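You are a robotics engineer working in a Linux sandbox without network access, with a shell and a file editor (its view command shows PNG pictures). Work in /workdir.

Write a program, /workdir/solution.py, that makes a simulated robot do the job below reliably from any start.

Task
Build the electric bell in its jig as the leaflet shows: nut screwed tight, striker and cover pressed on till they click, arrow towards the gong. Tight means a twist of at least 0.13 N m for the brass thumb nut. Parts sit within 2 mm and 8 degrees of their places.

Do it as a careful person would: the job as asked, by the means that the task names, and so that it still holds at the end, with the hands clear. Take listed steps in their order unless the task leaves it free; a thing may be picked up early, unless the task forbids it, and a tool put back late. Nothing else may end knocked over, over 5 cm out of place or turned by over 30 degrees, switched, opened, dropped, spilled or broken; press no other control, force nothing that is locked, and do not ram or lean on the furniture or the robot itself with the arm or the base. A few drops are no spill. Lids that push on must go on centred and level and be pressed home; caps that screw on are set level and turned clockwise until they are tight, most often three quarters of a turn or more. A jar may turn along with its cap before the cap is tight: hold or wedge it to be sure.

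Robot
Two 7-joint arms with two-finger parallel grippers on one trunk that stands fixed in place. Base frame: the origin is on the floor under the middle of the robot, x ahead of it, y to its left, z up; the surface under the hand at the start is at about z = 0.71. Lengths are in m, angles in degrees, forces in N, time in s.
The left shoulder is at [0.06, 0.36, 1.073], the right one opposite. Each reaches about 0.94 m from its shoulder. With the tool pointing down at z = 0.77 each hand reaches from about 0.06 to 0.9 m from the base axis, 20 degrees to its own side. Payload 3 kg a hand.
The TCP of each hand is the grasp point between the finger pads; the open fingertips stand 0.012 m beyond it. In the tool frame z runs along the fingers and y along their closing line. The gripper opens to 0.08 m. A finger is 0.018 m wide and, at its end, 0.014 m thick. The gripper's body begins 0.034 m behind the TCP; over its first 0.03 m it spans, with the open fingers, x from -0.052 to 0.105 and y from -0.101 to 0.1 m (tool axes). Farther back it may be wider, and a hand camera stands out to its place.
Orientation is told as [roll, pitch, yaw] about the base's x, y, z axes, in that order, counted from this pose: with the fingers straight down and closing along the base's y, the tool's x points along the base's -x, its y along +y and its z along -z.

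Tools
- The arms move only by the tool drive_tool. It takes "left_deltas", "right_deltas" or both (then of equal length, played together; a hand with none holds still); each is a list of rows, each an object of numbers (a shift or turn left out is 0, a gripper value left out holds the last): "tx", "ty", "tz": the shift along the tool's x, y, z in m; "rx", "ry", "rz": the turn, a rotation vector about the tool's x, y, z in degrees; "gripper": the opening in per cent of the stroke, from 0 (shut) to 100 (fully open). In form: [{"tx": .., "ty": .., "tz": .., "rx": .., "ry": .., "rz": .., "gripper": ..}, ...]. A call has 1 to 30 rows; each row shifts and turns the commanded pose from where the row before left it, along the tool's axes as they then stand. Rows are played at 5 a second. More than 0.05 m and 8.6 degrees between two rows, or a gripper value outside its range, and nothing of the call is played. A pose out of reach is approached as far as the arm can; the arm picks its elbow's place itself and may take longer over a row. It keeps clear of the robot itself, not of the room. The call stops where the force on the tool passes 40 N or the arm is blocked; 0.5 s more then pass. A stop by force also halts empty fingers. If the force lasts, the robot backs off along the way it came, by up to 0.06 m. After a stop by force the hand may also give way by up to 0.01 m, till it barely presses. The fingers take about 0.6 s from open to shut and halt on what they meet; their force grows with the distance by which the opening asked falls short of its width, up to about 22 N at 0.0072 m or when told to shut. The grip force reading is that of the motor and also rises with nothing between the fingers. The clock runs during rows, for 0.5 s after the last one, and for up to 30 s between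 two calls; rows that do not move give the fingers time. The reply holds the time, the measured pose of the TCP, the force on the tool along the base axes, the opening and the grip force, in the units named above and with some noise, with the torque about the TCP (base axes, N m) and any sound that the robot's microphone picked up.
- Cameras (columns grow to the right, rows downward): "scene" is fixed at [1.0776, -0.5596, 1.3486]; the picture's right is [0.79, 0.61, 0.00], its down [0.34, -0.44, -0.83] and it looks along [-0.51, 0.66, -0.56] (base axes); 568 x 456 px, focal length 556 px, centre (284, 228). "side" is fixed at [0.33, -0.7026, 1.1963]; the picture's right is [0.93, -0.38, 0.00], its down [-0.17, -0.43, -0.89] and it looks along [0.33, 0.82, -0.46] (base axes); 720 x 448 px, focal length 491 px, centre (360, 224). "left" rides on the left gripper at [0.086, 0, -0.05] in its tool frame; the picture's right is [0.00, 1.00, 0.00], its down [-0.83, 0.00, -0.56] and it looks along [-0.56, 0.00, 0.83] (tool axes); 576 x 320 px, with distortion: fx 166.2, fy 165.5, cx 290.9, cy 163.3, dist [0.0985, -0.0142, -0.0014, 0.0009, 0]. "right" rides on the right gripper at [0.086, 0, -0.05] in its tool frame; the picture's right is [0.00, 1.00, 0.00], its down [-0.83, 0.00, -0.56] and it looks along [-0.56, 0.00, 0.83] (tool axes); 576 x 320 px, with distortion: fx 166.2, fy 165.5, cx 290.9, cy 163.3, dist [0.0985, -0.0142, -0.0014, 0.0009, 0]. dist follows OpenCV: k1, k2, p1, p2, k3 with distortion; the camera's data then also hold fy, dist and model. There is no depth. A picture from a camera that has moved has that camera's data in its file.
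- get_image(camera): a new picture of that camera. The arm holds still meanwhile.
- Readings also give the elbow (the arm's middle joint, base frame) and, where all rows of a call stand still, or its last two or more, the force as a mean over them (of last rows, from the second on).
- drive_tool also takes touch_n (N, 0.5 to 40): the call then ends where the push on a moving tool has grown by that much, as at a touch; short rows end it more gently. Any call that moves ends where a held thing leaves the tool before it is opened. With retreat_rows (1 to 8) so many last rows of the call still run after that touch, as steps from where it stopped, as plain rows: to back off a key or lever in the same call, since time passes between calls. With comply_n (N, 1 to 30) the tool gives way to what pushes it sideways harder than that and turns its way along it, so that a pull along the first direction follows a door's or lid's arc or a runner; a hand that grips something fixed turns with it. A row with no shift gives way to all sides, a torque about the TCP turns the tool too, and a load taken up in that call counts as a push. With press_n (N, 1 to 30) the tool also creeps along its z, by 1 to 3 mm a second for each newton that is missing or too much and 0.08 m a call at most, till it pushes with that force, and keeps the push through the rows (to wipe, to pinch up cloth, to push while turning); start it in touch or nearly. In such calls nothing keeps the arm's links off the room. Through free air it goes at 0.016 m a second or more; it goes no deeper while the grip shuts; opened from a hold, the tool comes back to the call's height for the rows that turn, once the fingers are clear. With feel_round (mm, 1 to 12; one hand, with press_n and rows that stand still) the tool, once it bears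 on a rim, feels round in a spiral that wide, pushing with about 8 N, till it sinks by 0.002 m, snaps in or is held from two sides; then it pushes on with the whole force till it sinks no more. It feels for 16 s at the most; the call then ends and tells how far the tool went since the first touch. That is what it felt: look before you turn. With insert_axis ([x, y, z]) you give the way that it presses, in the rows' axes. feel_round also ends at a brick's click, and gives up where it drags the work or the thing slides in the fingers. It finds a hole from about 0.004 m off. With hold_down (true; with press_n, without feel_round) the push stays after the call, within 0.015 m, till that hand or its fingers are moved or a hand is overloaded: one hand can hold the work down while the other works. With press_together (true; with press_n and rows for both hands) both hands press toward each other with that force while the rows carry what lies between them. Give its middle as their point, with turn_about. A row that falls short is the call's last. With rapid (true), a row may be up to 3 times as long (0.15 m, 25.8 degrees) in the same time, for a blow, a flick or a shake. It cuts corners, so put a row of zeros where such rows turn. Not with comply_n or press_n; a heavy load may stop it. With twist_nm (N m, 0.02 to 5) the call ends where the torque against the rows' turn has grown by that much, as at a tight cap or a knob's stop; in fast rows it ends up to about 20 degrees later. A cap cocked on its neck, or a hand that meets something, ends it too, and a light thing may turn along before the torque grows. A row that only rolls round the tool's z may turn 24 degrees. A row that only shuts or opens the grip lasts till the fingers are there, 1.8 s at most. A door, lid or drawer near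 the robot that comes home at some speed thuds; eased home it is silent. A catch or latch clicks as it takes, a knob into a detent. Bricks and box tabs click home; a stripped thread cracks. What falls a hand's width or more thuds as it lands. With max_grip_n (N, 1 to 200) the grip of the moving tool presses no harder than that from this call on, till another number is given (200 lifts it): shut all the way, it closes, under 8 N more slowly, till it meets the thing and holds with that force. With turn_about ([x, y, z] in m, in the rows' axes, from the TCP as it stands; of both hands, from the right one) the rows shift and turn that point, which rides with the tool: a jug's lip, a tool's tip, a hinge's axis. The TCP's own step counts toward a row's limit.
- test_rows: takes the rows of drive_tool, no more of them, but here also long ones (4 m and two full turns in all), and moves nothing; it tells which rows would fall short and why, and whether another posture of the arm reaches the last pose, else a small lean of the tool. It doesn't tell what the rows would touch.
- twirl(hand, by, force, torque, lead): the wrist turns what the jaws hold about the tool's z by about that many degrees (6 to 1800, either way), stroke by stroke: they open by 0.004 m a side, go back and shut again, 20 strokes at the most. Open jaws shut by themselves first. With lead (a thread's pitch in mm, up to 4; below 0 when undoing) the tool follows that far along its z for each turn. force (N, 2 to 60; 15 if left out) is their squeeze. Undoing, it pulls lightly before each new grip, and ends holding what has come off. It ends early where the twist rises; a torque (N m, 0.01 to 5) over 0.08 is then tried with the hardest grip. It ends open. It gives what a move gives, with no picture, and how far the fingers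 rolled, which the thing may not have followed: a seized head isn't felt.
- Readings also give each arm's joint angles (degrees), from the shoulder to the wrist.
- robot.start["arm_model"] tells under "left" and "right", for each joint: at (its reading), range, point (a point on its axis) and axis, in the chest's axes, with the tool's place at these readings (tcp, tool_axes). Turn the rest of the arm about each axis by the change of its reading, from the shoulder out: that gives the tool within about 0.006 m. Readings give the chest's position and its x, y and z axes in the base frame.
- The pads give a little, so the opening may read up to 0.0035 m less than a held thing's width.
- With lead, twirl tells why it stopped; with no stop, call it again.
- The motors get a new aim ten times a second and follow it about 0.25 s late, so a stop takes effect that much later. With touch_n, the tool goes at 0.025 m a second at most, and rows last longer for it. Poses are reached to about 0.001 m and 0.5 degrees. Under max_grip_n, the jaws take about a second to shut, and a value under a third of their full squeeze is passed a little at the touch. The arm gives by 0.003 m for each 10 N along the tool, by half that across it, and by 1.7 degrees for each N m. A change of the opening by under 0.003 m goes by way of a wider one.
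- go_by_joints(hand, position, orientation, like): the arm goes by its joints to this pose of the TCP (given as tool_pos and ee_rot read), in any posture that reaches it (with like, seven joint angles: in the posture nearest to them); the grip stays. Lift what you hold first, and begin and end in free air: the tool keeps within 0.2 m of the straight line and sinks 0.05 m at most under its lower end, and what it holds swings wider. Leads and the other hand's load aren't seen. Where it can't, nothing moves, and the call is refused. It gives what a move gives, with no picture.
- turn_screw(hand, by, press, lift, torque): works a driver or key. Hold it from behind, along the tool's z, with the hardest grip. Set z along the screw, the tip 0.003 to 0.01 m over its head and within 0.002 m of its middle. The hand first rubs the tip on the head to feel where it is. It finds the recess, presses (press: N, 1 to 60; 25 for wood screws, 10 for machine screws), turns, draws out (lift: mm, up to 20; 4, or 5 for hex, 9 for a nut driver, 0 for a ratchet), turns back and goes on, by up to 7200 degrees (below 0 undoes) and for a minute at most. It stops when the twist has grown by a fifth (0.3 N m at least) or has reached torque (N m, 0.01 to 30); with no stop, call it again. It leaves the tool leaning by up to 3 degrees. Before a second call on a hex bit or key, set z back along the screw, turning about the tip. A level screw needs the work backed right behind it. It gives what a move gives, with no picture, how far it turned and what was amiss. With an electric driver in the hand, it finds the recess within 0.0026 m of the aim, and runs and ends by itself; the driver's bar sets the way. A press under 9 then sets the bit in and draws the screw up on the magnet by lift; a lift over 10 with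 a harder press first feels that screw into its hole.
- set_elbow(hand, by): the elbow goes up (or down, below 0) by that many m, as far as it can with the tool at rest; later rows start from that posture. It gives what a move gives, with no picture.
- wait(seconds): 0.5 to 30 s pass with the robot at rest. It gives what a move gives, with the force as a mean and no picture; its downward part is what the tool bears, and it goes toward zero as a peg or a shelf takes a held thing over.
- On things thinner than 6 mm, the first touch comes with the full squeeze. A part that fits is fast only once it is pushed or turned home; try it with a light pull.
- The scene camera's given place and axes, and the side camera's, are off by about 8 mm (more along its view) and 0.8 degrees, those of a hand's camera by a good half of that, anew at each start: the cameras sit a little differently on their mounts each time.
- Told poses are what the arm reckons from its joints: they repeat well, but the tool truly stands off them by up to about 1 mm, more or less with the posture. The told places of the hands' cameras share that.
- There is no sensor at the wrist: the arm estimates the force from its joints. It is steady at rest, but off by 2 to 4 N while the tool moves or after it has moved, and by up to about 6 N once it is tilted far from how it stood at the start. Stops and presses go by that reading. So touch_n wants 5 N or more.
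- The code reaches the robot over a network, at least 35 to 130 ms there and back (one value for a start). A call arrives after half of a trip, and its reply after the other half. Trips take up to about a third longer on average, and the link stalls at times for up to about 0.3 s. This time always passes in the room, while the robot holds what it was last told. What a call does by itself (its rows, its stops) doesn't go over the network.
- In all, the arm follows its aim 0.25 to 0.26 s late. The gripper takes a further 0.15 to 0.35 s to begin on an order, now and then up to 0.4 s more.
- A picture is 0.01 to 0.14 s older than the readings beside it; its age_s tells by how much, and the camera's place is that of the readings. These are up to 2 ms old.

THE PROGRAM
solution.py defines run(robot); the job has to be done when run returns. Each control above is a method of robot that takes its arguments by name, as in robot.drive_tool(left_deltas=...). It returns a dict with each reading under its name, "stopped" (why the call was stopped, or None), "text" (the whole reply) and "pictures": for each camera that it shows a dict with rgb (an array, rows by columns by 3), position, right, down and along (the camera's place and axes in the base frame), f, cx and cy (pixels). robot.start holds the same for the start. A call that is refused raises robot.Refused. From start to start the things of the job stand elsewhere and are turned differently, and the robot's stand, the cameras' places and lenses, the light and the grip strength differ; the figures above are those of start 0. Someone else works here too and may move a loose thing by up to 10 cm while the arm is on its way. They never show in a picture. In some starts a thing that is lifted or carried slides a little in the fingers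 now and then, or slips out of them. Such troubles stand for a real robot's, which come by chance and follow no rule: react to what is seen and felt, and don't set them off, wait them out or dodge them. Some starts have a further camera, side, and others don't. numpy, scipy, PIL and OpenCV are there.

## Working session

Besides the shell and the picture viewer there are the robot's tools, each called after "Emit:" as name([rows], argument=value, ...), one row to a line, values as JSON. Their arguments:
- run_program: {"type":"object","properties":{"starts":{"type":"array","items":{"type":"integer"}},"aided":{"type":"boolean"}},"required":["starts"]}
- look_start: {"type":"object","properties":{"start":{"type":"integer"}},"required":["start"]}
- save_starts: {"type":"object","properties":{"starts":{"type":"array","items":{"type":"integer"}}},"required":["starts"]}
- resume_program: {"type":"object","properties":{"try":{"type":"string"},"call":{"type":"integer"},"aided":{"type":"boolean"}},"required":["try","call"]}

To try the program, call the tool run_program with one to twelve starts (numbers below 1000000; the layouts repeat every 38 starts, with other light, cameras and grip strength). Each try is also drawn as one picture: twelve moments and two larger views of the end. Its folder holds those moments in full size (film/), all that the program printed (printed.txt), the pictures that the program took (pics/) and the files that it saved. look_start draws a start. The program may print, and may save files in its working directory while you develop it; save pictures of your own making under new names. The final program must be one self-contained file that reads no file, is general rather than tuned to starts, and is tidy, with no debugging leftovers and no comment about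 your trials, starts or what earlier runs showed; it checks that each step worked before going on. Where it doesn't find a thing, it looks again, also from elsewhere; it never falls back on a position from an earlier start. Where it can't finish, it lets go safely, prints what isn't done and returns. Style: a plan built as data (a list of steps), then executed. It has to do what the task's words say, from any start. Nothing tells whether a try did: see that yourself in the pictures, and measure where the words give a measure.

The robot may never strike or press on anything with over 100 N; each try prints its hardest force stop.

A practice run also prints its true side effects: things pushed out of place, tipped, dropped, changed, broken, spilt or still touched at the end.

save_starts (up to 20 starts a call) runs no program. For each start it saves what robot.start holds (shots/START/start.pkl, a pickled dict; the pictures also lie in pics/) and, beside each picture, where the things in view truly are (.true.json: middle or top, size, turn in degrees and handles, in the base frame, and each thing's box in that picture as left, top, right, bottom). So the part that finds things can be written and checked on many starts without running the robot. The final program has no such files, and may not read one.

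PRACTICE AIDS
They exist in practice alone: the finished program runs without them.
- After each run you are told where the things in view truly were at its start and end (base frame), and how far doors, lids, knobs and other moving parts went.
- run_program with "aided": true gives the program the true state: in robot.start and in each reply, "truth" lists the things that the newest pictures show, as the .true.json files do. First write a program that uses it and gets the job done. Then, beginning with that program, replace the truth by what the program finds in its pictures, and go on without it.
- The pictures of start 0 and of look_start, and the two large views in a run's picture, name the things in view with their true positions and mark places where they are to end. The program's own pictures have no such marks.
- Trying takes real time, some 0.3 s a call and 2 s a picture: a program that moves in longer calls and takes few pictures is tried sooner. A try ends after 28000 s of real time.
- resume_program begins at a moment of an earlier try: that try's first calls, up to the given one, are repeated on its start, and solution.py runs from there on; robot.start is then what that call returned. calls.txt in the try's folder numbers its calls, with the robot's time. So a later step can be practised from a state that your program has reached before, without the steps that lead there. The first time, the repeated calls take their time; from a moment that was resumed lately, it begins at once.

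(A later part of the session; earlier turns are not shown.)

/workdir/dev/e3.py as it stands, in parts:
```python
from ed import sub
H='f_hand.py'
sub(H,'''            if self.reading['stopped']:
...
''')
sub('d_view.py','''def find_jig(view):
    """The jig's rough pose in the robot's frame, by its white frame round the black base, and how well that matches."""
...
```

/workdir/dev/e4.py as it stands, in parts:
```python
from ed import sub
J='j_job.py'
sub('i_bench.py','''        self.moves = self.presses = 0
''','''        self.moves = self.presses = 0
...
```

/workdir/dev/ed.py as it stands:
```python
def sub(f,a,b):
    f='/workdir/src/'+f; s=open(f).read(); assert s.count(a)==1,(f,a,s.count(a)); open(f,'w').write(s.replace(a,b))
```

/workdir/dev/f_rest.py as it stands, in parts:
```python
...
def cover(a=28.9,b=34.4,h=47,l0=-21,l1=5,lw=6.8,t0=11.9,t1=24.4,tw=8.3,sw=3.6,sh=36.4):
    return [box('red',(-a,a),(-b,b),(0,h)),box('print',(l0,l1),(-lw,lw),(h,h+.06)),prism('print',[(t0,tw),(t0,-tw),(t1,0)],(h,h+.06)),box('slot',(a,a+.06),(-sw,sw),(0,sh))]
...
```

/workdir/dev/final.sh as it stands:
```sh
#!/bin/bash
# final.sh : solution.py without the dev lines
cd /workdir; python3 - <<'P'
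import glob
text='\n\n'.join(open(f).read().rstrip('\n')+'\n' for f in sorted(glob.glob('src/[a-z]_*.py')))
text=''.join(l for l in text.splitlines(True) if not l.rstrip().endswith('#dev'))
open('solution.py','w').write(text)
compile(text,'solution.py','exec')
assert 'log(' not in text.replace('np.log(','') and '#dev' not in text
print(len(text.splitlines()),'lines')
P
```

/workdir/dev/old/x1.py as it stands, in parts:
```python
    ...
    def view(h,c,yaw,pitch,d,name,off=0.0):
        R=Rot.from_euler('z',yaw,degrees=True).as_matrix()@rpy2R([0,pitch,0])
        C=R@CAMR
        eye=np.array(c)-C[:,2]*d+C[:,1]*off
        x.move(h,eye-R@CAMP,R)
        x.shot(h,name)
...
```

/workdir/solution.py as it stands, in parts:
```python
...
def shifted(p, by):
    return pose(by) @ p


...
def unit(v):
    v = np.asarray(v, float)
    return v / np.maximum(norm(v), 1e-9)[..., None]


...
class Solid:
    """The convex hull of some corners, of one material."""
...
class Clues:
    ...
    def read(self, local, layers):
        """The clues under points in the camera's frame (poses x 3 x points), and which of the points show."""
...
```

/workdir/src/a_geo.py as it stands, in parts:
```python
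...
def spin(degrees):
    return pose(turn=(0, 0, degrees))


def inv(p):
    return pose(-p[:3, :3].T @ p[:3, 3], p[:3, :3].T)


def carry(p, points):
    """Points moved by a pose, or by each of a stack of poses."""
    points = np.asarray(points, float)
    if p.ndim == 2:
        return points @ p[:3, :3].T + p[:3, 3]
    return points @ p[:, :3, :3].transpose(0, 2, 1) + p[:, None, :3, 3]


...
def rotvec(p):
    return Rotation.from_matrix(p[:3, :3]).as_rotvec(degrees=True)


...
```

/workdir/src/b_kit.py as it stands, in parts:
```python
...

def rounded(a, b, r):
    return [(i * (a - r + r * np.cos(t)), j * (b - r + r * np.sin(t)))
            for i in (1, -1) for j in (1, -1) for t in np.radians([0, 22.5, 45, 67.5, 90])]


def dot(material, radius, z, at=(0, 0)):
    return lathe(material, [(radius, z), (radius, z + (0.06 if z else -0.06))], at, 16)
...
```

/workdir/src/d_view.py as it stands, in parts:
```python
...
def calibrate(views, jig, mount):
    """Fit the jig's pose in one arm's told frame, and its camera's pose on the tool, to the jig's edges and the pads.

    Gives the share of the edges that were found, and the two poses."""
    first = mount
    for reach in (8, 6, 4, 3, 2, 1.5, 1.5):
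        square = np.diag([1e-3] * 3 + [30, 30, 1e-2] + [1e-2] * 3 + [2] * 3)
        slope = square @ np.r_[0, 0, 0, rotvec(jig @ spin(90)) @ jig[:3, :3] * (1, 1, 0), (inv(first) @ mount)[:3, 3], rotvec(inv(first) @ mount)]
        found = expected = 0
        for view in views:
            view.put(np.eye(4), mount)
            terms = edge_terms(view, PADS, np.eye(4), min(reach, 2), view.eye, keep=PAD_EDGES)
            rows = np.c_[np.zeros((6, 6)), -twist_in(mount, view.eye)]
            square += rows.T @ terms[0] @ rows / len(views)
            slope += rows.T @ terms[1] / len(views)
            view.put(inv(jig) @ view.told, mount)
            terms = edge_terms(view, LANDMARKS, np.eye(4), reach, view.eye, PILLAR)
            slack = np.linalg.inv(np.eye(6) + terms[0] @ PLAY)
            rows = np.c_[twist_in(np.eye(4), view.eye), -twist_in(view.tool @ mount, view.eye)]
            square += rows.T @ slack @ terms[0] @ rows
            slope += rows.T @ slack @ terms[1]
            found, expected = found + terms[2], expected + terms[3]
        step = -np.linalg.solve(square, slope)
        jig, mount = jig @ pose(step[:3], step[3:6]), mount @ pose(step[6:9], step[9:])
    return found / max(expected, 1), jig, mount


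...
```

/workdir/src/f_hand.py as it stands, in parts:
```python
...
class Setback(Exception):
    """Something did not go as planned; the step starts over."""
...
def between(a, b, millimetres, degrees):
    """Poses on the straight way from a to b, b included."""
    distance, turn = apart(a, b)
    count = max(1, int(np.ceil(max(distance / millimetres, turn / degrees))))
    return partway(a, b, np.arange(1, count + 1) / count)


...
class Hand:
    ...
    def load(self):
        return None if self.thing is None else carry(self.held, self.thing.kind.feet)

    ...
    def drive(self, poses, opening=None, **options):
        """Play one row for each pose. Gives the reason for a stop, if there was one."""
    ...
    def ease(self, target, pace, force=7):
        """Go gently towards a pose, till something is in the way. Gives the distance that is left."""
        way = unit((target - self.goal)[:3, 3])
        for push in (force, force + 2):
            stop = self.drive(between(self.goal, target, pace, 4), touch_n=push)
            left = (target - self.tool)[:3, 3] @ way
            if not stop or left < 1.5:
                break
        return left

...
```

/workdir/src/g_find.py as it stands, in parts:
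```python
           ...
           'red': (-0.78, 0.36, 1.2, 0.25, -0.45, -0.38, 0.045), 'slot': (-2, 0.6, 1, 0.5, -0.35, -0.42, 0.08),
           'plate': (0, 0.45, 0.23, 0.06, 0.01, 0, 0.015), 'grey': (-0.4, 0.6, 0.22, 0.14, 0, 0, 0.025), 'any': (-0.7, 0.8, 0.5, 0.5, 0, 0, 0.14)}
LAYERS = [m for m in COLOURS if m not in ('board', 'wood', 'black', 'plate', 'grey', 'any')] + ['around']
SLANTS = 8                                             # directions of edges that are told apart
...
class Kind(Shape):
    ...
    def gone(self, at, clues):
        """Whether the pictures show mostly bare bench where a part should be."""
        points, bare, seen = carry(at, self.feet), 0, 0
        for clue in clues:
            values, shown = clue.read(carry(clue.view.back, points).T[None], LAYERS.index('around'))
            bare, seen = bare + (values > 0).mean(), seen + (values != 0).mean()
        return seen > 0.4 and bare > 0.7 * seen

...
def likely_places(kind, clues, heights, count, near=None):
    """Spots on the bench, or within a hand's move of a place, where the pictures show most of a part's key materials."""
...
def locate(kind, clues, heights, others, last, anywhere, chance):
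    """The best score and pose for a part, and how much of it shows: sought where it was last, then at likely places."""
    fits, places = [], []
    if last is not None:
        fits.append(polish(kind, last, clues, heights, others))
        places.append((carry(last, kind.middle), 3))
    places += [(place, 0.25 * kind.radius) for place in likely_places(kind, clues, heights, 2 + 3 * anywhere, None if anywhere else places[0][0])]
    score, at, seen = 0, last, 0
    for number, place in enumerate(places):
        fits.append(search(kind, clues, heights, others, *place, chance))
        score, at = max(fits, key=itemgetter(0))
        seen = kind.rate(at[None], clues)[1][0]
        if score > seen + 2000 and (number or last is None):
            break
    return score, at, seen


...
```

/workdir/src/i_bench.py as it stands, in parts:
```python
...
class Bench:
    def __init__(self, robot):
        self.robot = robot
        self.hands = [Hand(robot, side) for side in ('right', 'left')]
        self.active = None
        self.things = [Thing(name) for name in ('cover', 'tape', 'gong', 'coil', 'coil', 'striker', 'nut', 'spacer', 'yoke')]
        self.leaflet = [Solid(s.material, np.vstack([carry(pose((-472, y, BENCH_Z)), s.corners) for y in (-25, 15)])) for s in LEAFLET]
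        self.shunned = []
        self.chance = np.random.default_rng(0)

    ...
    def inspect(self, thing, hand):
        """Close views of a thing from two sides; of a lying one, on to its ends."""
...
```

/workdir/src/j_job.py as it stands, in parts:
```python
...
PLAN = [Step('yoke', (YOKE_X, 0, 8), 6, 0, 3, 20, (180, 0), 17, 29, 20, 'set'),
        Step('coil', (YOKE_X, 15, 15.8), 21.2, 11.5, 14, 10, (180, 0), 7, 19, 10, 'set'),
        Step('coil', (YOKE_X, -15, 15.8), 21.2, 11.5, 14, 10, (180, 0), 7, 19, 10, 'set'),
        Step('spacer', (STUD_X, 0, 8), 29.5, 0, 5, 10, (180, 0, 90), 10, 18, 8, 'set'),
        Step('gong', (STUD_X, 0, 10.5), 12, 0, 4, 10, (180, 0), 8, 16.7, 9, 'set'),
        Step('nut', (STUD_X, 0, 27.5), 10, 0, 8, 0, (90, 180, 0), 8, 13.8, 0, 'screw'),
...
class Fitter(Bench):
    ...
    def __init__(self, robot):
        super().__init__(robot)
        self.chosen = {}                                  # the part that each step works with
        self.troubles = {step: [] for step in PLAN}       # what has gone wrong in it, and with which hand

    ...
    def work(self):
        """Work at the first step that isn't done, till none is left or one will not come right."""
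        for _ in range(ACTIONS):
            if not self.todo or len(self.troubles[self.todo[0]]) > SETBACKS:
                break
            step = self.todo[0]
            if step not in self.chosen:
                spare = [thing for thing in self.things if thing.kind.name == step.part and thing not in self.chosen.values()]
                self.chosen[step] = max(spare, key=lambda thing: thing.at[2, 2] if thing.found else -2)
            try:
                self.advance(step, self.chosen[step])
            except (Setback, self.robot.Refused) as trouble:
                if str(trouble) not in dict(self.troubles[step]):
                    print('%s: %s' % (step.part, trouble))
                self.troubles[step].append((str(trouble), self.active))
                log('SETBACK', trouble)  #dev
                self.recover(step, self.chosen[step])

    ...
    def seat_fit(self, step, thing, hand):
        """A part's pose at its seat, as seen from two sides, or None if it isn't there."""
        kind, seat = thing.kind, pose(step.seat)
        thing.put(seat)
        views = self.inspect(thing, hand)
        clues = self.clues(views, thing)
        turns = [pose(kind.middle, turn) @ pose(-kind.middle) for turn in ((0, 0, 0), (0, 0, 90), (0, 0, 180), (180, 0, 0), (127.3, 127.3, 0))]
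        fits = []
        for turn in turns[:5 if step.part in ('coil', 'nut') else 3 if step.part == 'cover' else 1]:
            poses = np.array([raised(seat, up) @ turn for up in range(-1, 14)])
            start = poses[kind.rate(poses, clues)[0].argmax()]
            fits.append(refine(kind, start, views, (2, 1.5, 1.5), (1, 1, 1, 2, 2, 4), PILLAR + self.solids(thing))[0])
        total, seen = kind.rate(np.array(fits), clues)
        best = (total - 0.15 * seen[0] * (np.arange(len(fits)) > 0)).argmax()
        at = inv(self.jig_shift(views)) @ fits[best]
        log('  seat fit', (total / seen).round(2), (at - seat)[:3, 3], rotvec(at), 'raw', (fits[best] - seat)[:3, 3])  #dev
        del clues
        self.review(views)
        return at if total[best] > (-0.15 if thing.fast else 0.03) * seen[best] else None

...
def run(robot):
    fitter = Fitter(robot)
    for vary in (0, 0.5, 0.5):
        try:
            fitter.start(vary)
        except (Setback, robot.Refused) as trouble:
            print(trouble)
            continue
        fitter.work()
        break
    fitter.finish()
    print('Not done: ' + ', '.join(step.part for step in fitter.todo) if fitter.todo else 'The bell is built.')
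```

```bash
cd /workdir && sed -n 128,156p runs/020_start57/log.txt | sed -E 's/(left|right) joints allow a turn about the tool.s z of: \[[^]]*\]( \| )?//' | cut -c1-360; echo -----; sed -n 296,385p runs/020_start67/log.txt | sed -E 's/(left|right) joints allow a turn about the tool.s z of: \[[^]]*\]( \| )?//; s/stops so far: 1, the hardest at 40 N//' | grep -v "^  view" | cut -c1-200
```

```text
   #119 t295 r drive n1 g-  -> [ 23.77  14.48 375.38] F[-1.  2.  0.] w79.7 gf0 j[ 59  19 -30] 
   #120 t299 r go_by n0 g- {'position': [0.3, -0.62, 1.1], 'orientation': [-3.1805546814635168e-15, -1.2722218725854067e-14, -39.99999999999999], 'like': [-47.273253546510325, -36.27367860817621, 0.001425125940005696, 148.63677950347451, -0.005631285051601183, 67.64636302820458, -7.278513109668013]} -> [ 642.89 -287.31  374.52] F[-0. -0. -0.] w79.7 gf0 j[-46
   #121 t302 l go_by n0 g- {'position': [0.6, 0.0, 1.1], 'orientation': [0.0, -1.2722218725854067e-14, 0.0], 'like': [33.68206694003847, 16.89727895240738, 0.0004196370886267415, 91.72566430930479, 0.029666207172215086, 71.38772202977519, 33.66569356302836]} -> [ 23.05  14.16 375.05] F[ 2.  1. -2.] w80.0 gf0 j[33 17  1] 
   #122 t306 l drive n13 g80  -> [-227.09   18.35   91.49] F[ 3.  1. -1.] w80.0 gf0 j[ 31  27 -17] 
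  view 32 left [-226.69   18.05   91.69]
   #125 t315 l drive n30 g80  -> [-189.69   39.98  291.52] F[ 3.  1. -1.] w80.0 gf0 j[21 14 -6] 
   #126 t319 l drive n20 g80  -> [-160.29   58.37  292.35] F[1. 3. 1.] w80.0 gf0 j[10 22  7] 
   #127 t321 l drive n5 g80  -> [-241.49   58.35   91.39] F[2. 1. 0.] w80.0 gf0 j[ 6 35  3] 
  view 33 left [-241.49   58.25   91.09]
  find coil q1.42 seen 9510 [-249.1   33.3   10.1] tilt 0 was [-250.    33.1   10. ] False
ADVANCE coil t322 found  (array([-249.1,   33.3,   10.1]), 0)
  move ('build_in', 'coil', 'left')
  grip cost 3.0 pinch 0 turn 180 lean 10 aside 0 gap 14 width 23.8 z [-0.17  0.01 -0.98]
  no way from [[0.17, 0.98, -0.04, -241.04], [0.96, -0.17, -0.23, 58.63], [-0.24, 0.0, -0.97, 91.04]] to [[-0.98, 0.08, -0.17, -238.89], [0.08, 1.0, 0.01, 32.44], [0.17, -0.0, -0.98, 68.19]] [   6.5   35.2    3.   105.9   -2.1   52.7 -179.3]
   #130 t329 l drive n4 g-  -> [-214.47   53.68  120.97] F[3. 1. 1.] w80.0 gf0 j[ 8 32  4] 
SETBACK no clear way for the left hand
ADVANCE coil t329 found  (array([-249.1,   33.3,   10.1]), 0)
  move ('build_in', 'coil', 'left')
   #131 t333 l drive n4 g80  -> [-159.62   58.84  220.95] F[ 4.  1. -2.] w80.0 gf0 j[10 26  7] 
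   #132 t334 l drive n4 g80  -> [-239.69   58.05   91.29] F[ 2. -1.  1.] w80.0 gf0 j[ 6 35  3] 
  view 34 left [-240.29   58.65   91.19]
   #135 t343 l drive n30 g80  -> [-158.69   37.58  290.9 ] F[ 2.  1. -2.] w80.0 gf0 j[ 29  14 -10] 
   #136 t347 l drive n20 g80  -> [-225.19   20.38  291.19] F[ 2.  1. -1.] w80.0 gf0 j[ 34   5 -20] 
   #137 t349 l drive n5 g80  -> [-225.79   19.95   91.69] F[ 1. -0. -1.] w80.0 gf0 j[ 36  28 -22] 
  view 35 left [-225.79   19.85   91.39]
  find coil q1.42 seen 9494 [-249.1   33.1   10.1] tilt 0 was [-249.1   33.3   10.1] False
ADVANCE coil t350 found  (array([-249.1,   33.1,   10.1]), 0)
  move ('build_in', 'coil', 'left')
  grip cost 3.0 pinch 0 turn 0 lean -10 aside 0 gap 14 width 23.8 z [-0.17  0.01 -0.98]
-----
ADVANCE nut t522 found  (array([240.9, -81.8,   7. ]), 0)
  move ('build_in', 'nut', 'right')
  grip cost 1.9 pinch 0 turn 180 lean 0 aside 0 gap 14 width 20.0 z [-0. -0. -1.]
   #241 t530 r drive n4 g34  -> [241.36 -86.42  84.97] F[-1.  0. -0.] w34.0 gf0 j[ 1 10  4] 
   #242 t535 r drive n24 g34 {'touch_n': 12} -> [240.98 -81.57  58.98] F[ 2. -2.  0.] w34.0 gf0 j[-29  18  27] 
  last look [ 0.11 -0.07  0.25] [-0.03  0.03  0.4 ]
   #245 t540 r drive n15 g- {'touch_n': 7} -> [240.9  -80.98  13.38] F[ 0. -0. -3.] w34.0 gf0 j[-18  27  14] 
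   #246 t541 r drive n1 g0  -> [240.8  -81.08  12.98] F[ 0.  0. -2.] w18.9 gf36 j[-18  27  14] 
   #247 t543 r drive n6 g-  -> [241.28 -81.47  58.28] F[ 1.  0. -2.] w18.9 gf36 j[-29  19  27] 
   #248 t545 r drive n30 g-  -> [214.17 -71.39  85.19] F[ 2. -1.  2.] w0.0 gf27 j[-27  14  32]  | stopped in row 8 (right hand): the held thing left the tool; the commanded pose is now the measured on
SETBACK stopped in row 8 (right hand): the held thing left the tool; the commanded pose is now the measured one
   #249 t546 r drive n1 g0  -> [214.47 -71.49  85.09] F[ 2. -0.  2.] w0.0 gf27 j[-27  14  32] 
   #250 t548 r drive n1 g23  -> [214.47 -71.49  85.09] F[ 2. -0.  1.] w22.9 gf0 j[-27  14  32] 
ADVANCE nut t547   (array([214.5, -72.3,  14.2]), 0)
   #251 t549 r drive n1 g80  -> [215.87 -67.42  96.49] F[ 2.  0. -0.] w79.9 gf0 j[-30  12  35] 
  straighten [ -30.   12.   35.  153.  -22.   19. -165.] [   9.   10.    0.  153.    0.   17. -181.] sweep 6.0 -5.0
   #252 t551 r go_by n0 g- {'position': [0.4674603721658925, -0.2928888817822965, 0.8207401113423154], 'orientation': [-0.13888090224668917, -0.16705221331486556, -170.16533920047803], 'like': [9.3801
   #255 t556 r drive n16 g80  -> [241.27 -66.44  94.81] F[-0. -1. -3.] w79.9 gf0 j[ 4 11  0] 
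  find nut q1.86 seen 4658 [244.  -69.1   7.1] tilt 0 was [214.5 -72.3  14.2] False
ADVANCE nut t557 found  (array([244. , -69.1,   7.1]), 0)
  move ('build_in', 'nut', 'right')
   #258 t565 r drive n12 g80  -> [247.28 -65.33  89.31] F[ 1. -0. -0.] w79.9 gf0 j[ 5 11  0] 
   #261 t570 r drive n17 g80  -> [247.27 -72.83  89.  ] F[-1. -1.  0.] w79.9 gf0 j[ 24  11 -17] 
  find nut q1.98 seen 4559 [243.6 -69.    7. ] tilt 0 was [244.  -69.1   7.1] False
ADVANCE nut t571 found  (array([243.6, -69. ,   7. ]), 0)
  move ('build_in', 'nut', 'right')
  grip cost 1.9 pinch 0 turn 60 lean 0 aside 0 gap 14 width 20.0 z [ 0.  0. -1.]
   #264 t577 r drive n4 g34  -> [246.47 -72.12  84.6 ] F[-1. -1. -2.] w34.0 gf0 j[ 31  12 -22] 
   #265 t583 r drive n24 g34 {'touch_n': 12} -> [243.59 -69.07  58.5 ] F[ 1.  1. -1.] w34.0 gf0 j[ 57  25 -41] 
  last look [0.14 0.06 0.3 ] [ 0.01 -0.04  0.31]
   #268 t588 r drive n15 g- {'touch_n': 7} -> [243.82 -68.38  12.81] F[ 1.  0. -1.] w34.0 gf0 j[ 48  32 -30] 
   #269 t589 r drive n1 g0  -> [243.82 -68.48  12.91] F[ 0.  0. -1.] w18.9 gf36 j[ 48  32 -30] 
   #270 t591 r drive n6 g-  -> [243.49 -68.77  58.11] F[ 0. -0. -1.] w0.0 gf28 j[ 56  24 -41]  | stopped in row 6 (right hand): the held thing left the tool; the commanded pose is now the measured one
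SETBACK stopped in row 6 (right hand): the held thing left the tool; the commanded pose is now the measured one
   #271 t592 r drive n1 g0  -> [243.49 -68.77  58.11] F[ 0. -0. -1.] w0.0 gf28 j[ 56  24 -41] 
   #272 t593 r drive n1 g23  -> [243.49 -68.67  58.11] F[ 0. -0. -0.] w22.9 gf0 j[ 56  24 -41] 
ADVANCE nut t593   (array([243.5, -68.8,  14.4]), 0)
   #273 t595 r drive n4 g80  -> [239.07 -65.94  97.01] F[ 2. -1. -1.] w79.5 gf0 j[ 63  16 -50] 
  straighten [ 63.  16. -50. 152.  36.  22.  70.] [  8.   9.  -2. 154.   1.  17.  95.] sweep 16.0 -13.0
   #274 t598 r go_by n0 g- {'position': [0.46890940571964096, -0.31593687824575895, 0.8210419586112179], 'orientation': [-0.10876397130726612, 0.0239445927598065, -90.20038247287721], 'like': [8.20174
   #277 t603 r drive n17 g80  -> [241.37 -72.84  96.6 ] F[ 0. -0. -1.] w79.5 gf0 j[-6  9 11] 
  find nut q1.92 seen 4161 [244.7 -62.5   7. ] tilt 0 was [243.5 -68.8  14.4] False
ADVANCE nut t604 found  (array([244.7, -62.5,   7. ]), 0)
  move ('build_in', 'nut', 'right')
  grip cost 1.9 pinch 0 turn 315 lean 0 aside 0 gap 14 width 20.0 z [-0. -0. -1.]
   #280 t610 r drive n3 g34 {'touch_n': 12} -> [244.7  -61.87  58.82] F[-1. -1. -1.] w34.0 gf0 j[-7 18 10] 
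  last look [-0.21  0.12  0.31] [-0.02  0.03  0.06]
   #283 t615 r drive n15 g- {'touch_n': 7} -> [245.12 -61.99  14.62] F[-1.  1. -1.] w34.0 gf0 j[-2 26  4] 
   #284 t616 r drive n1 g0  -> [245.12 -61.99  14.62] F[-0.  1. -1.] w18.9 gf36 j[-2 26  4] 
   #285 t618 r drive n6 g-  -> [245.2  -62.37  58.82] F[-1. -0. -1.] w18.9 gf36 j[-7 17  9] 
   #286 t621 r drive n9 g-  -> [111.62 -23.1   84.62] F[-0.  0. -0.] w0.0 gf28 j[ 8 19 11]  | stopped in row 8 (right hand): the held thing left the tool; the commanded pose is now the measured one
SETBACK stopped in row 8 (right hand): the held thing left the tool; the commanded pose is now the measured one
   #287 t622 r drive n1 g0  -> [112.42 -22.8   84.82] F[-0. -0.  1.] w0.0 gf28 j[ 8 19 11] 
   #288 t623 r drive n1 g23  -> [112.52 -22.8   84.72] F[-0. -0.  1.] w22.9 gf0 j[ 8 19 11] 
ADVANCE gong t622 found seated (array([36.,  0., 19.]), 0)
   #289 t625 r drive n4 g80  -> [ 34.33  -4.26 100.72] F[-0.  2. -3.] w79.9 gf0 j[14 23 13] 
   #292 t631 r drive n17 g80  -> [ 41.53  -0.26 101.23] F[2. 0. 0.] w79.9 gf0 j[-6 26 30] 
  straighten [ -6.  26.  30. 130. -26.  30. -65.] [ 27.  22.   0. 131.   0.  27. -83.] sweep 10.0 -9.0
   #293 t632 r go_by n0 g- {'position': [0.5341521887841236, -0.11776392628923728, 0.825488912014605], 'orientation': [-0.04734032341230516, -0.17777618161113423, 109.79944567058155], 'like': [27.0432
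  seat fit [0.85] [-0.09  0.02  1.13] [-0.06 -1.03 -0.71] raw [0.13 0.19 1.51]
  find nut q2.29 seen 1245 [205.6 -40.3   6.9] tilt 0 was [112.5 -22.9  12.7] False
ADVANCE nut t633 found  (array([205.6, -40.3,   6.9]), 0)
  move ('build_in', 'nut', 'left')
   #296 t645 r drive n20 g-  -> [-75.95  65.12 375.49] F[-0. -1. -1.] w79.9 gf0 j[ 42  17 -10] 
   #297 t649 r go_by n0 g- {'position': [0.3, -0.62, 1.1], 'orientation': [-3.1805546814635168e-15, -1.2722218725854067e-14, -39.99999999999999], 'like': [-47.282887163012866, -36.323197681426066, 0.0
   #298 t652 l go_by n0 g- {'position': [0.6, 0.0, 1.1], 'orientation': [0.0, -1.2722218725854067e-14, 0.0], 'like': [33.66558945611093, 16.85458755516162, 0.0004860960937747728, 91.76513559888498, 0.
   #299 t656 l drive n14 g80  -> [198.24 -45.58  93.4 ] F[ 1.  0. -2.] w79.9 gf0 j[49 60 12] 
   #302 t661 l drive n17 g80  -> [202.21 -34.96  92.31] F[ 1.  0. -1.] w79.9 gf0 j[41 65 26] 
  find nut q2.20 seen 4564 [203.3 -40.1   7. ] tilt 0 was [205.6 -40.3   6.9] False
ADVANCE nut t662 found  (array([203.3, -40.1,   7. ]), 0)
  move ('build_in', 'nut', 'left')
  grip cost 1.9 pinch 0 turn 240 lean 0 aside 0 gap 14 width 20.0 z [-0. -0. -1.]
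   #305 t668 l drive n6 g34  -> [203.02 -35.46  86.12] F[ 1.  0. -2.] w33.7 gf0 j[44 64 21] 
   #306 t673 l drive n21 g34 {'touch_n': 12} -> [203.56 -40.83  60.11] F[-0.  1. -1.] w33.7 gf0 j[55 64  1] 
  last look [0.05 0.06 0.44] [-0.07  0.03 -0.72]
   #309 t678 l drive n16 g- {'touch_n': 7} -> [202.79 -40.5   14.91] F[ 2.  1. -2.] w33.7 gf0 j[55 70  1] 
```

```bash
cd /workdir && ls runs/020_start67 | head -20; sed -n 215,220p runs/020_start67/calls.txt | cut -c1-300; cat dev/live.py | head -40; python3 - <<'P'
import pickle,numpy as np
from PIL import Image
d=pickle.load(open('/workdir/runs/020_start67/v043.pkl','rb'))
Image.fromarray(d['picture']['rgb']).resize((1152,640),Image.LANCZOS).save('/tmp/a.png')
np.set_printoptions(precision=2,suppress=True)
print(np.linalg.inv(d['jig'])@d['told']); print(d['jig'])
P
```

```text
calls.txt
film
film.png
h013.pkl
h019.pkl
h028.pkl
h032.pkl
h038.pkl
h044.pkl
h063.pkl
h069.pkl
h075.pkl
log.txt
pics
printed.txt
solution.py
v000.pkl
v001.pkl
v002.pkl
v003.pkl
215 478.6 s wait
216 478.7 s get_image
217 482.9 s drive_tool
218 484.6 s drive_tool
219 486.5 s drive_tool
220 489.4 s drive_tool
from lib import *
import lib
def log(*a): pass
lib.log=log
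class R: Refused=KeyError
def pk(run,k): return pickle.load(open('/workdir/runs/%s/v%03d.pkl'%(run,k),'rb'))
def nviews(run): return len(glob.glob('/workdir/runs/%s/v*.pkl'%run))
@lru_cache
def cals(run):
    out={}
    for k in range(nviews(run)-1,9,-1):
        d=pk(run,k); out.setdefault(d['side'],(d['jig'],d['mount']))
        if len(out)==2: break
    for side,ks in (('right',range(5)),('left',range(5,10))):
        if side not in out:
            vs=[load('/workdir/runs/%s/v%03d.pkl'%(run,k)) for k in ks]
            out[side]=calibrate(vs,vs[0].d["jig"],find_pads(vs,vs[0].d["mount"]))[1:]
    return out
def lv(run,k):
    v=load('/workdir/runs/%s/v%03d.pkl'%(run,k)); j,m=cals(run)[v.side]; v.jig=j; v.put(inv(j)@v.told,m); return v
def truth(v,name): return [(carry(inv(v.jig),1000*np.array(t['centre'])),t) for t in v.d['truth'] or [] if name in t['name'] and 'wound' not in t['name'] and 'taped' not in t['name']]
def bench(run):
    n=int(run.split('start')[1]); r=R(); r.start=pickle.load(open('/workdir/shots/%d/start.pkl'%(n%38),'rb'))
    b=Fitter(r); b.active=b.hands[1]
    for h in b.hands: h.jig,h.mount=cals(run)[h.side]
    vs=[lv(run,k) for k in range(10)]
    b.leaflet=[s.moved(find_leaflet(vs)[0]) for s in LEAFLET]
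    return b,vs
[[  0.69  -0.73  -0.    60.17]
 [ -0.73  -0.69  -0.   -88.6 ]
 [  0.     0.    -1.    57.87]
 [  0.     0.     0.     1.  ]]
[[  0.     1.     0.   534.63]
 [ -1.     0.    -0.   -76.61]
 [ -0.    -0.     1.   724.49]
 [  0.     0.     0.     1.  ]]
```

View /tmp/a.png

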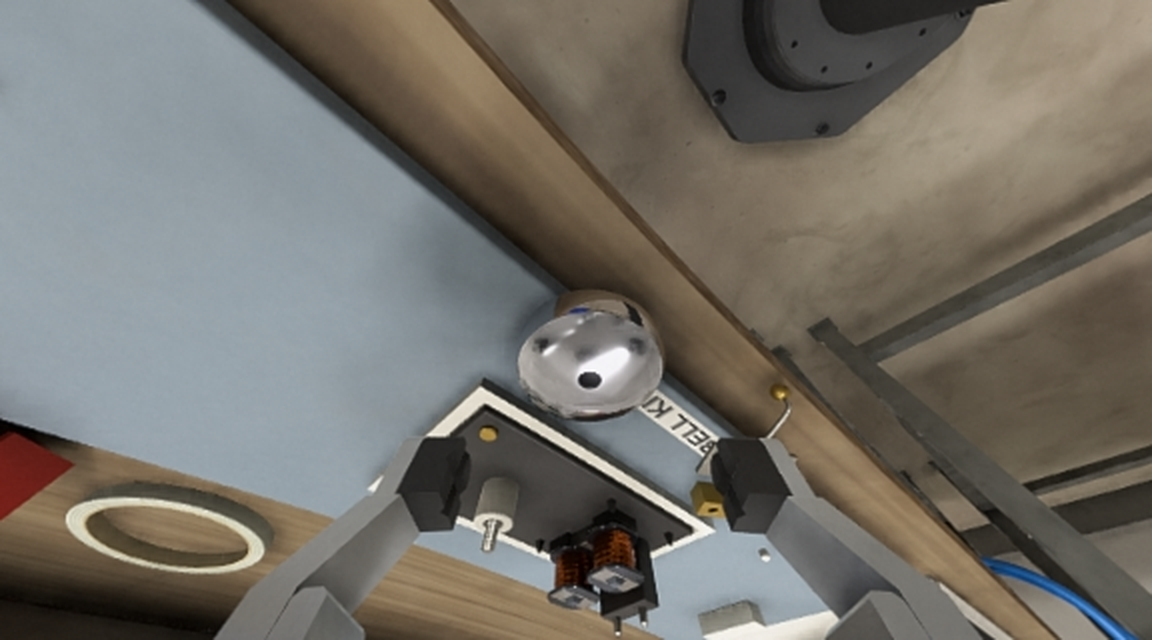

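```bash
cd /workdir/dev && python3 - <<'P'
from ed import sub
sub('f_hand.py','''        """Go gently towards a pose, till something is in the way. Gives the distance that is left."""
        way = unit((target - self.goal)[:3, 3])
        for push in (force, force + 2):
            stop = self.drive(between(self.goal, target, pace, 4), touch_n=push)
''','''        """Go gently towards a pose, most slowly at the end, till something is in the way. Gives the distance that is left."""
        way = unit((target - self.goal)[:3, 3])
        for push in (force, force + 2):
            near = shifted(target, -np.clip((target - self.goal)[:3, 3] @ way - 1, 0.1, 4) * way)
            stop = self.drive(between(self.goal, near, pace, 4) + between(near, target, 1.1, 4), touch_n=push)
''')
sub('j_job.py','''        views = self.inspect(thing, hand)
        clues = self.clues(views, thing)
''','''        views = self.inspect(thing, hand)
        if not views:
            raise Setback('the seat of the %s cannot be looked at' % step.part)
        clues = self.clues(views, thing)
''')
sub('j_job.py','''            except (Setback, self.robot.Refused) as trouble:
                if str(trouble)''','''            except self.mishaps as trouble:
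                if str(trouble)''')
sub('j_job.py','''            except (Setback, self.robot.Refused) as trouble:
                print(trouble)''','''            except self.mishaps as trouble:
                print(trouble)''')
sub('j_job.py','''        except (Setback, robot.Refused) as trouble:''','''        except fitter.mishaps as trouble:''')
sub('j_job.py','''        self.chosen = {}   ''','''        self.mishaps = Setback, robot.Refused, ValueError  # the last: a fit or a search with nothing to go by
        self.chosen = {}   ''')
sub('i_bench.py','''        self.leaflet = [Solid(''','''        # Till the leaflet is found, all the room in which it may stand counts as taken.
        self.leaflet = [Solid(''')
P
cd /workdir && dev/final.sh && head -20 solution.py && python3 - <<'P'
import ast,re
src=open('/workdir/solution.py').read(); tree=ast.parse(src)
defs=[]
for n in tree.body:
    if isinstance(n,(ast.FunctionDef,ast.ClassDef)): defs.append(n.name)
    if isinstance(n,ast.ClassDef): defs+= [m.name for m in n.body if isinstance(m,ast.FunctionDef)]
    if isinstance(n,ast.Assign): defs+=[x.id for t in n.targets for x in ast.walk(t) if isinstance(x,ast.Name)]
    if isinstance(n,(ast.Import,ast.ImportFrom)): defs+=[(a.asname or a.name) for a in n.names]
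print('unused',[d for d in defs if len(re.findall(r'\b%s\b'%d,src))<2])
for f in ast.walk(tree):
    if isinstance(f,ast.FunctionDef):
        st={x.id for x in ast.walk(f) if isinstance(x,ast.Name) and isinstance(x.ctx,ast.Store)}|{a.arg for a in f.args.args}
        ld={x.id for x in ast.walk(f) if isinstance(x,ast.Name) and isinstance(x.ctx,ast.Load)}
        if st-ld-{'_','self'}: print(f.name, st-ld-{'_','self'})
attrs={x.attr for x in ast.walk(tree) if isinstance(x,ast.Attribute) and isinstance(x.ctx,ast.Store)}
print('attrs never read',attrs-{x.attr for x in ast.walk(tree) if isinstance(x,ast.Attribute) and isinstance(x.ctx,ast.Load)})
print(max(map(len,src.splitlines())), sum(len(l)>140 for l in src.splitlines()))
P
```

```text
2070 lines
from collections import namedtuple
from functools import lru_cache
from operator import itemgetter

import cv2
import numpy as np
from scipy.spatial import ConvexHull
from scipy.spatial.transform import Rotation

EX, EY, EZ = np.eye(3)


# ---------------------------------------------------------------- poses (4 x 4 matrices, mm and degrees)

def pose(at=(0, 0, 0), turn=(0, 0, 0)):
    """A pose from a place and either a rotation vector or a rotation matrix."""
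    turn = np.asarray(turn, float)
    out = np.eye(4)
    out[:3, :3] = turn if turn.ndim == 2 else cv2.Rodrigues(np.radians(turn))[0]
    out[:3, 3] = at
unused ['rounded', 'run']
gone {'shown'}
shift {'step'}
push {'step'}
attrs never read set()
148 5
```

```bash
cd /workdir/dev && python3 - <<'P'
from ed import sub
sub('b_kit.py','''def rounded(a, b, r):
    return [(i * (a - r + r * np.cos(t)), j * (b - r + r * np.sin(t)))
            for i in (1, -1) for j in (1, -1) for t in np.radians([0, 22.5, 45, 67.5, 90])]


''','')
sub('g_find.py','''            values, shown = clue.read(carry(clue.view.back, points).T[None], LAYERS.index('around'))''','''            values, _ = clue.read(carry(clue.view.back, points).T[None], LAYERS.index('around'))''')
sub('a_geo.py','''from collections import namedtuple
''','''"""Builds the electric bell in its jig: yoke, two coils, spacer, gong, thumb nut, striker and cover.

The hand cameras find the jig and the parts by matching models of them to the pictures. PLAN, near the end, lists the
steps; Fitter carries them out one by one, with whichever hand suits, and looks at each seat before it goes on.
"""
from collections import namedtuple
''')
sub('g_find.py','''           'plate': (0, 0.45, 0.23, 0.06, 0.01, 0, 0.015), 'grey': (-0.4, 0.6, 0.22, 0.14, 0, 0, 0.025), 'any': (-0.7, 0.8, 0.5, 0.5, 0, 0, 0.14)}''','''           'plate': (0, 0.45, 0.23, 0.06, 0.01, 0, 0.015), 'grey': (-0.4, 0.6, 0.22, 0.14, 0, 0, 0.025),
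           'any': (-0.7, 0.8, 0.5, 0.5, 0, 0, 0.14)}''')
sub('g_find.py','''    places += [(place, 0.25 * kind.radius) for place in likely_places(kind, clues, heights, 2 + 3 * anywhere, None if anywhere else places[0][0])]
''','''    likely = likely_places(kind, clues, heights, 2 + 3 * anywhere, None if anywhere else places[0][0])
    places += [(place, 0.25 * kind.radius) for place in likely]
''')
sub('d_view.py','''        slope = square @ np.r_[0, 0, 0, rotvec(jig @ spin(90)) @ jig[:3, :3] * (1, 1, 0), (inv(first) @ mount)[:3, 3], rotvec(inv(first) @ mount)]
''','''        change = inv(first) @ mount
        slope = square @ np.r_[0, 0, 0, rotvec(jig @ spin(90)) @ jig[:3, :3] * (1, 1, 0), change[:3, 3], rotvec(change)]
''')
sub('j_job.py','''        self.mishaps = Setback, robot.Refused, ValueError  # the last''','''        self.mishaps = Setback, robot.Refused, ValueError # the last''')
sub('j_job.py','''        self.mishaps = Setback, robot.Refused, ValueError # the last: a fit or a search with nothing to go by
        self.chosen = {}                                  # the part that each step works with
        self.troubles = {step: [] for step in PLAN}       # what''','''        self.mishaps = Setback, robot.Refused, ValueError      # the last: a fit or a search with nothing to go by
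        self.chosen = {}                                       # the part that each step works with
        self.troubles = {step: [] for step in PLAN}            # what''')
P
cd /workdir && dev/final.sh && awk 'length>138{print FILENAME": "FNR": "length}' solution.py; python3 -c "
import solution; print(len(solution.PLAN))"; rm -rf __pycache__; cp solution.py dev/final_1.py
```

```text
2073 lines
solution.py: 1053: 140
solution.py: 1056: 148
solution.py: 1459: 140
solution.py: 2013: 143
8
```

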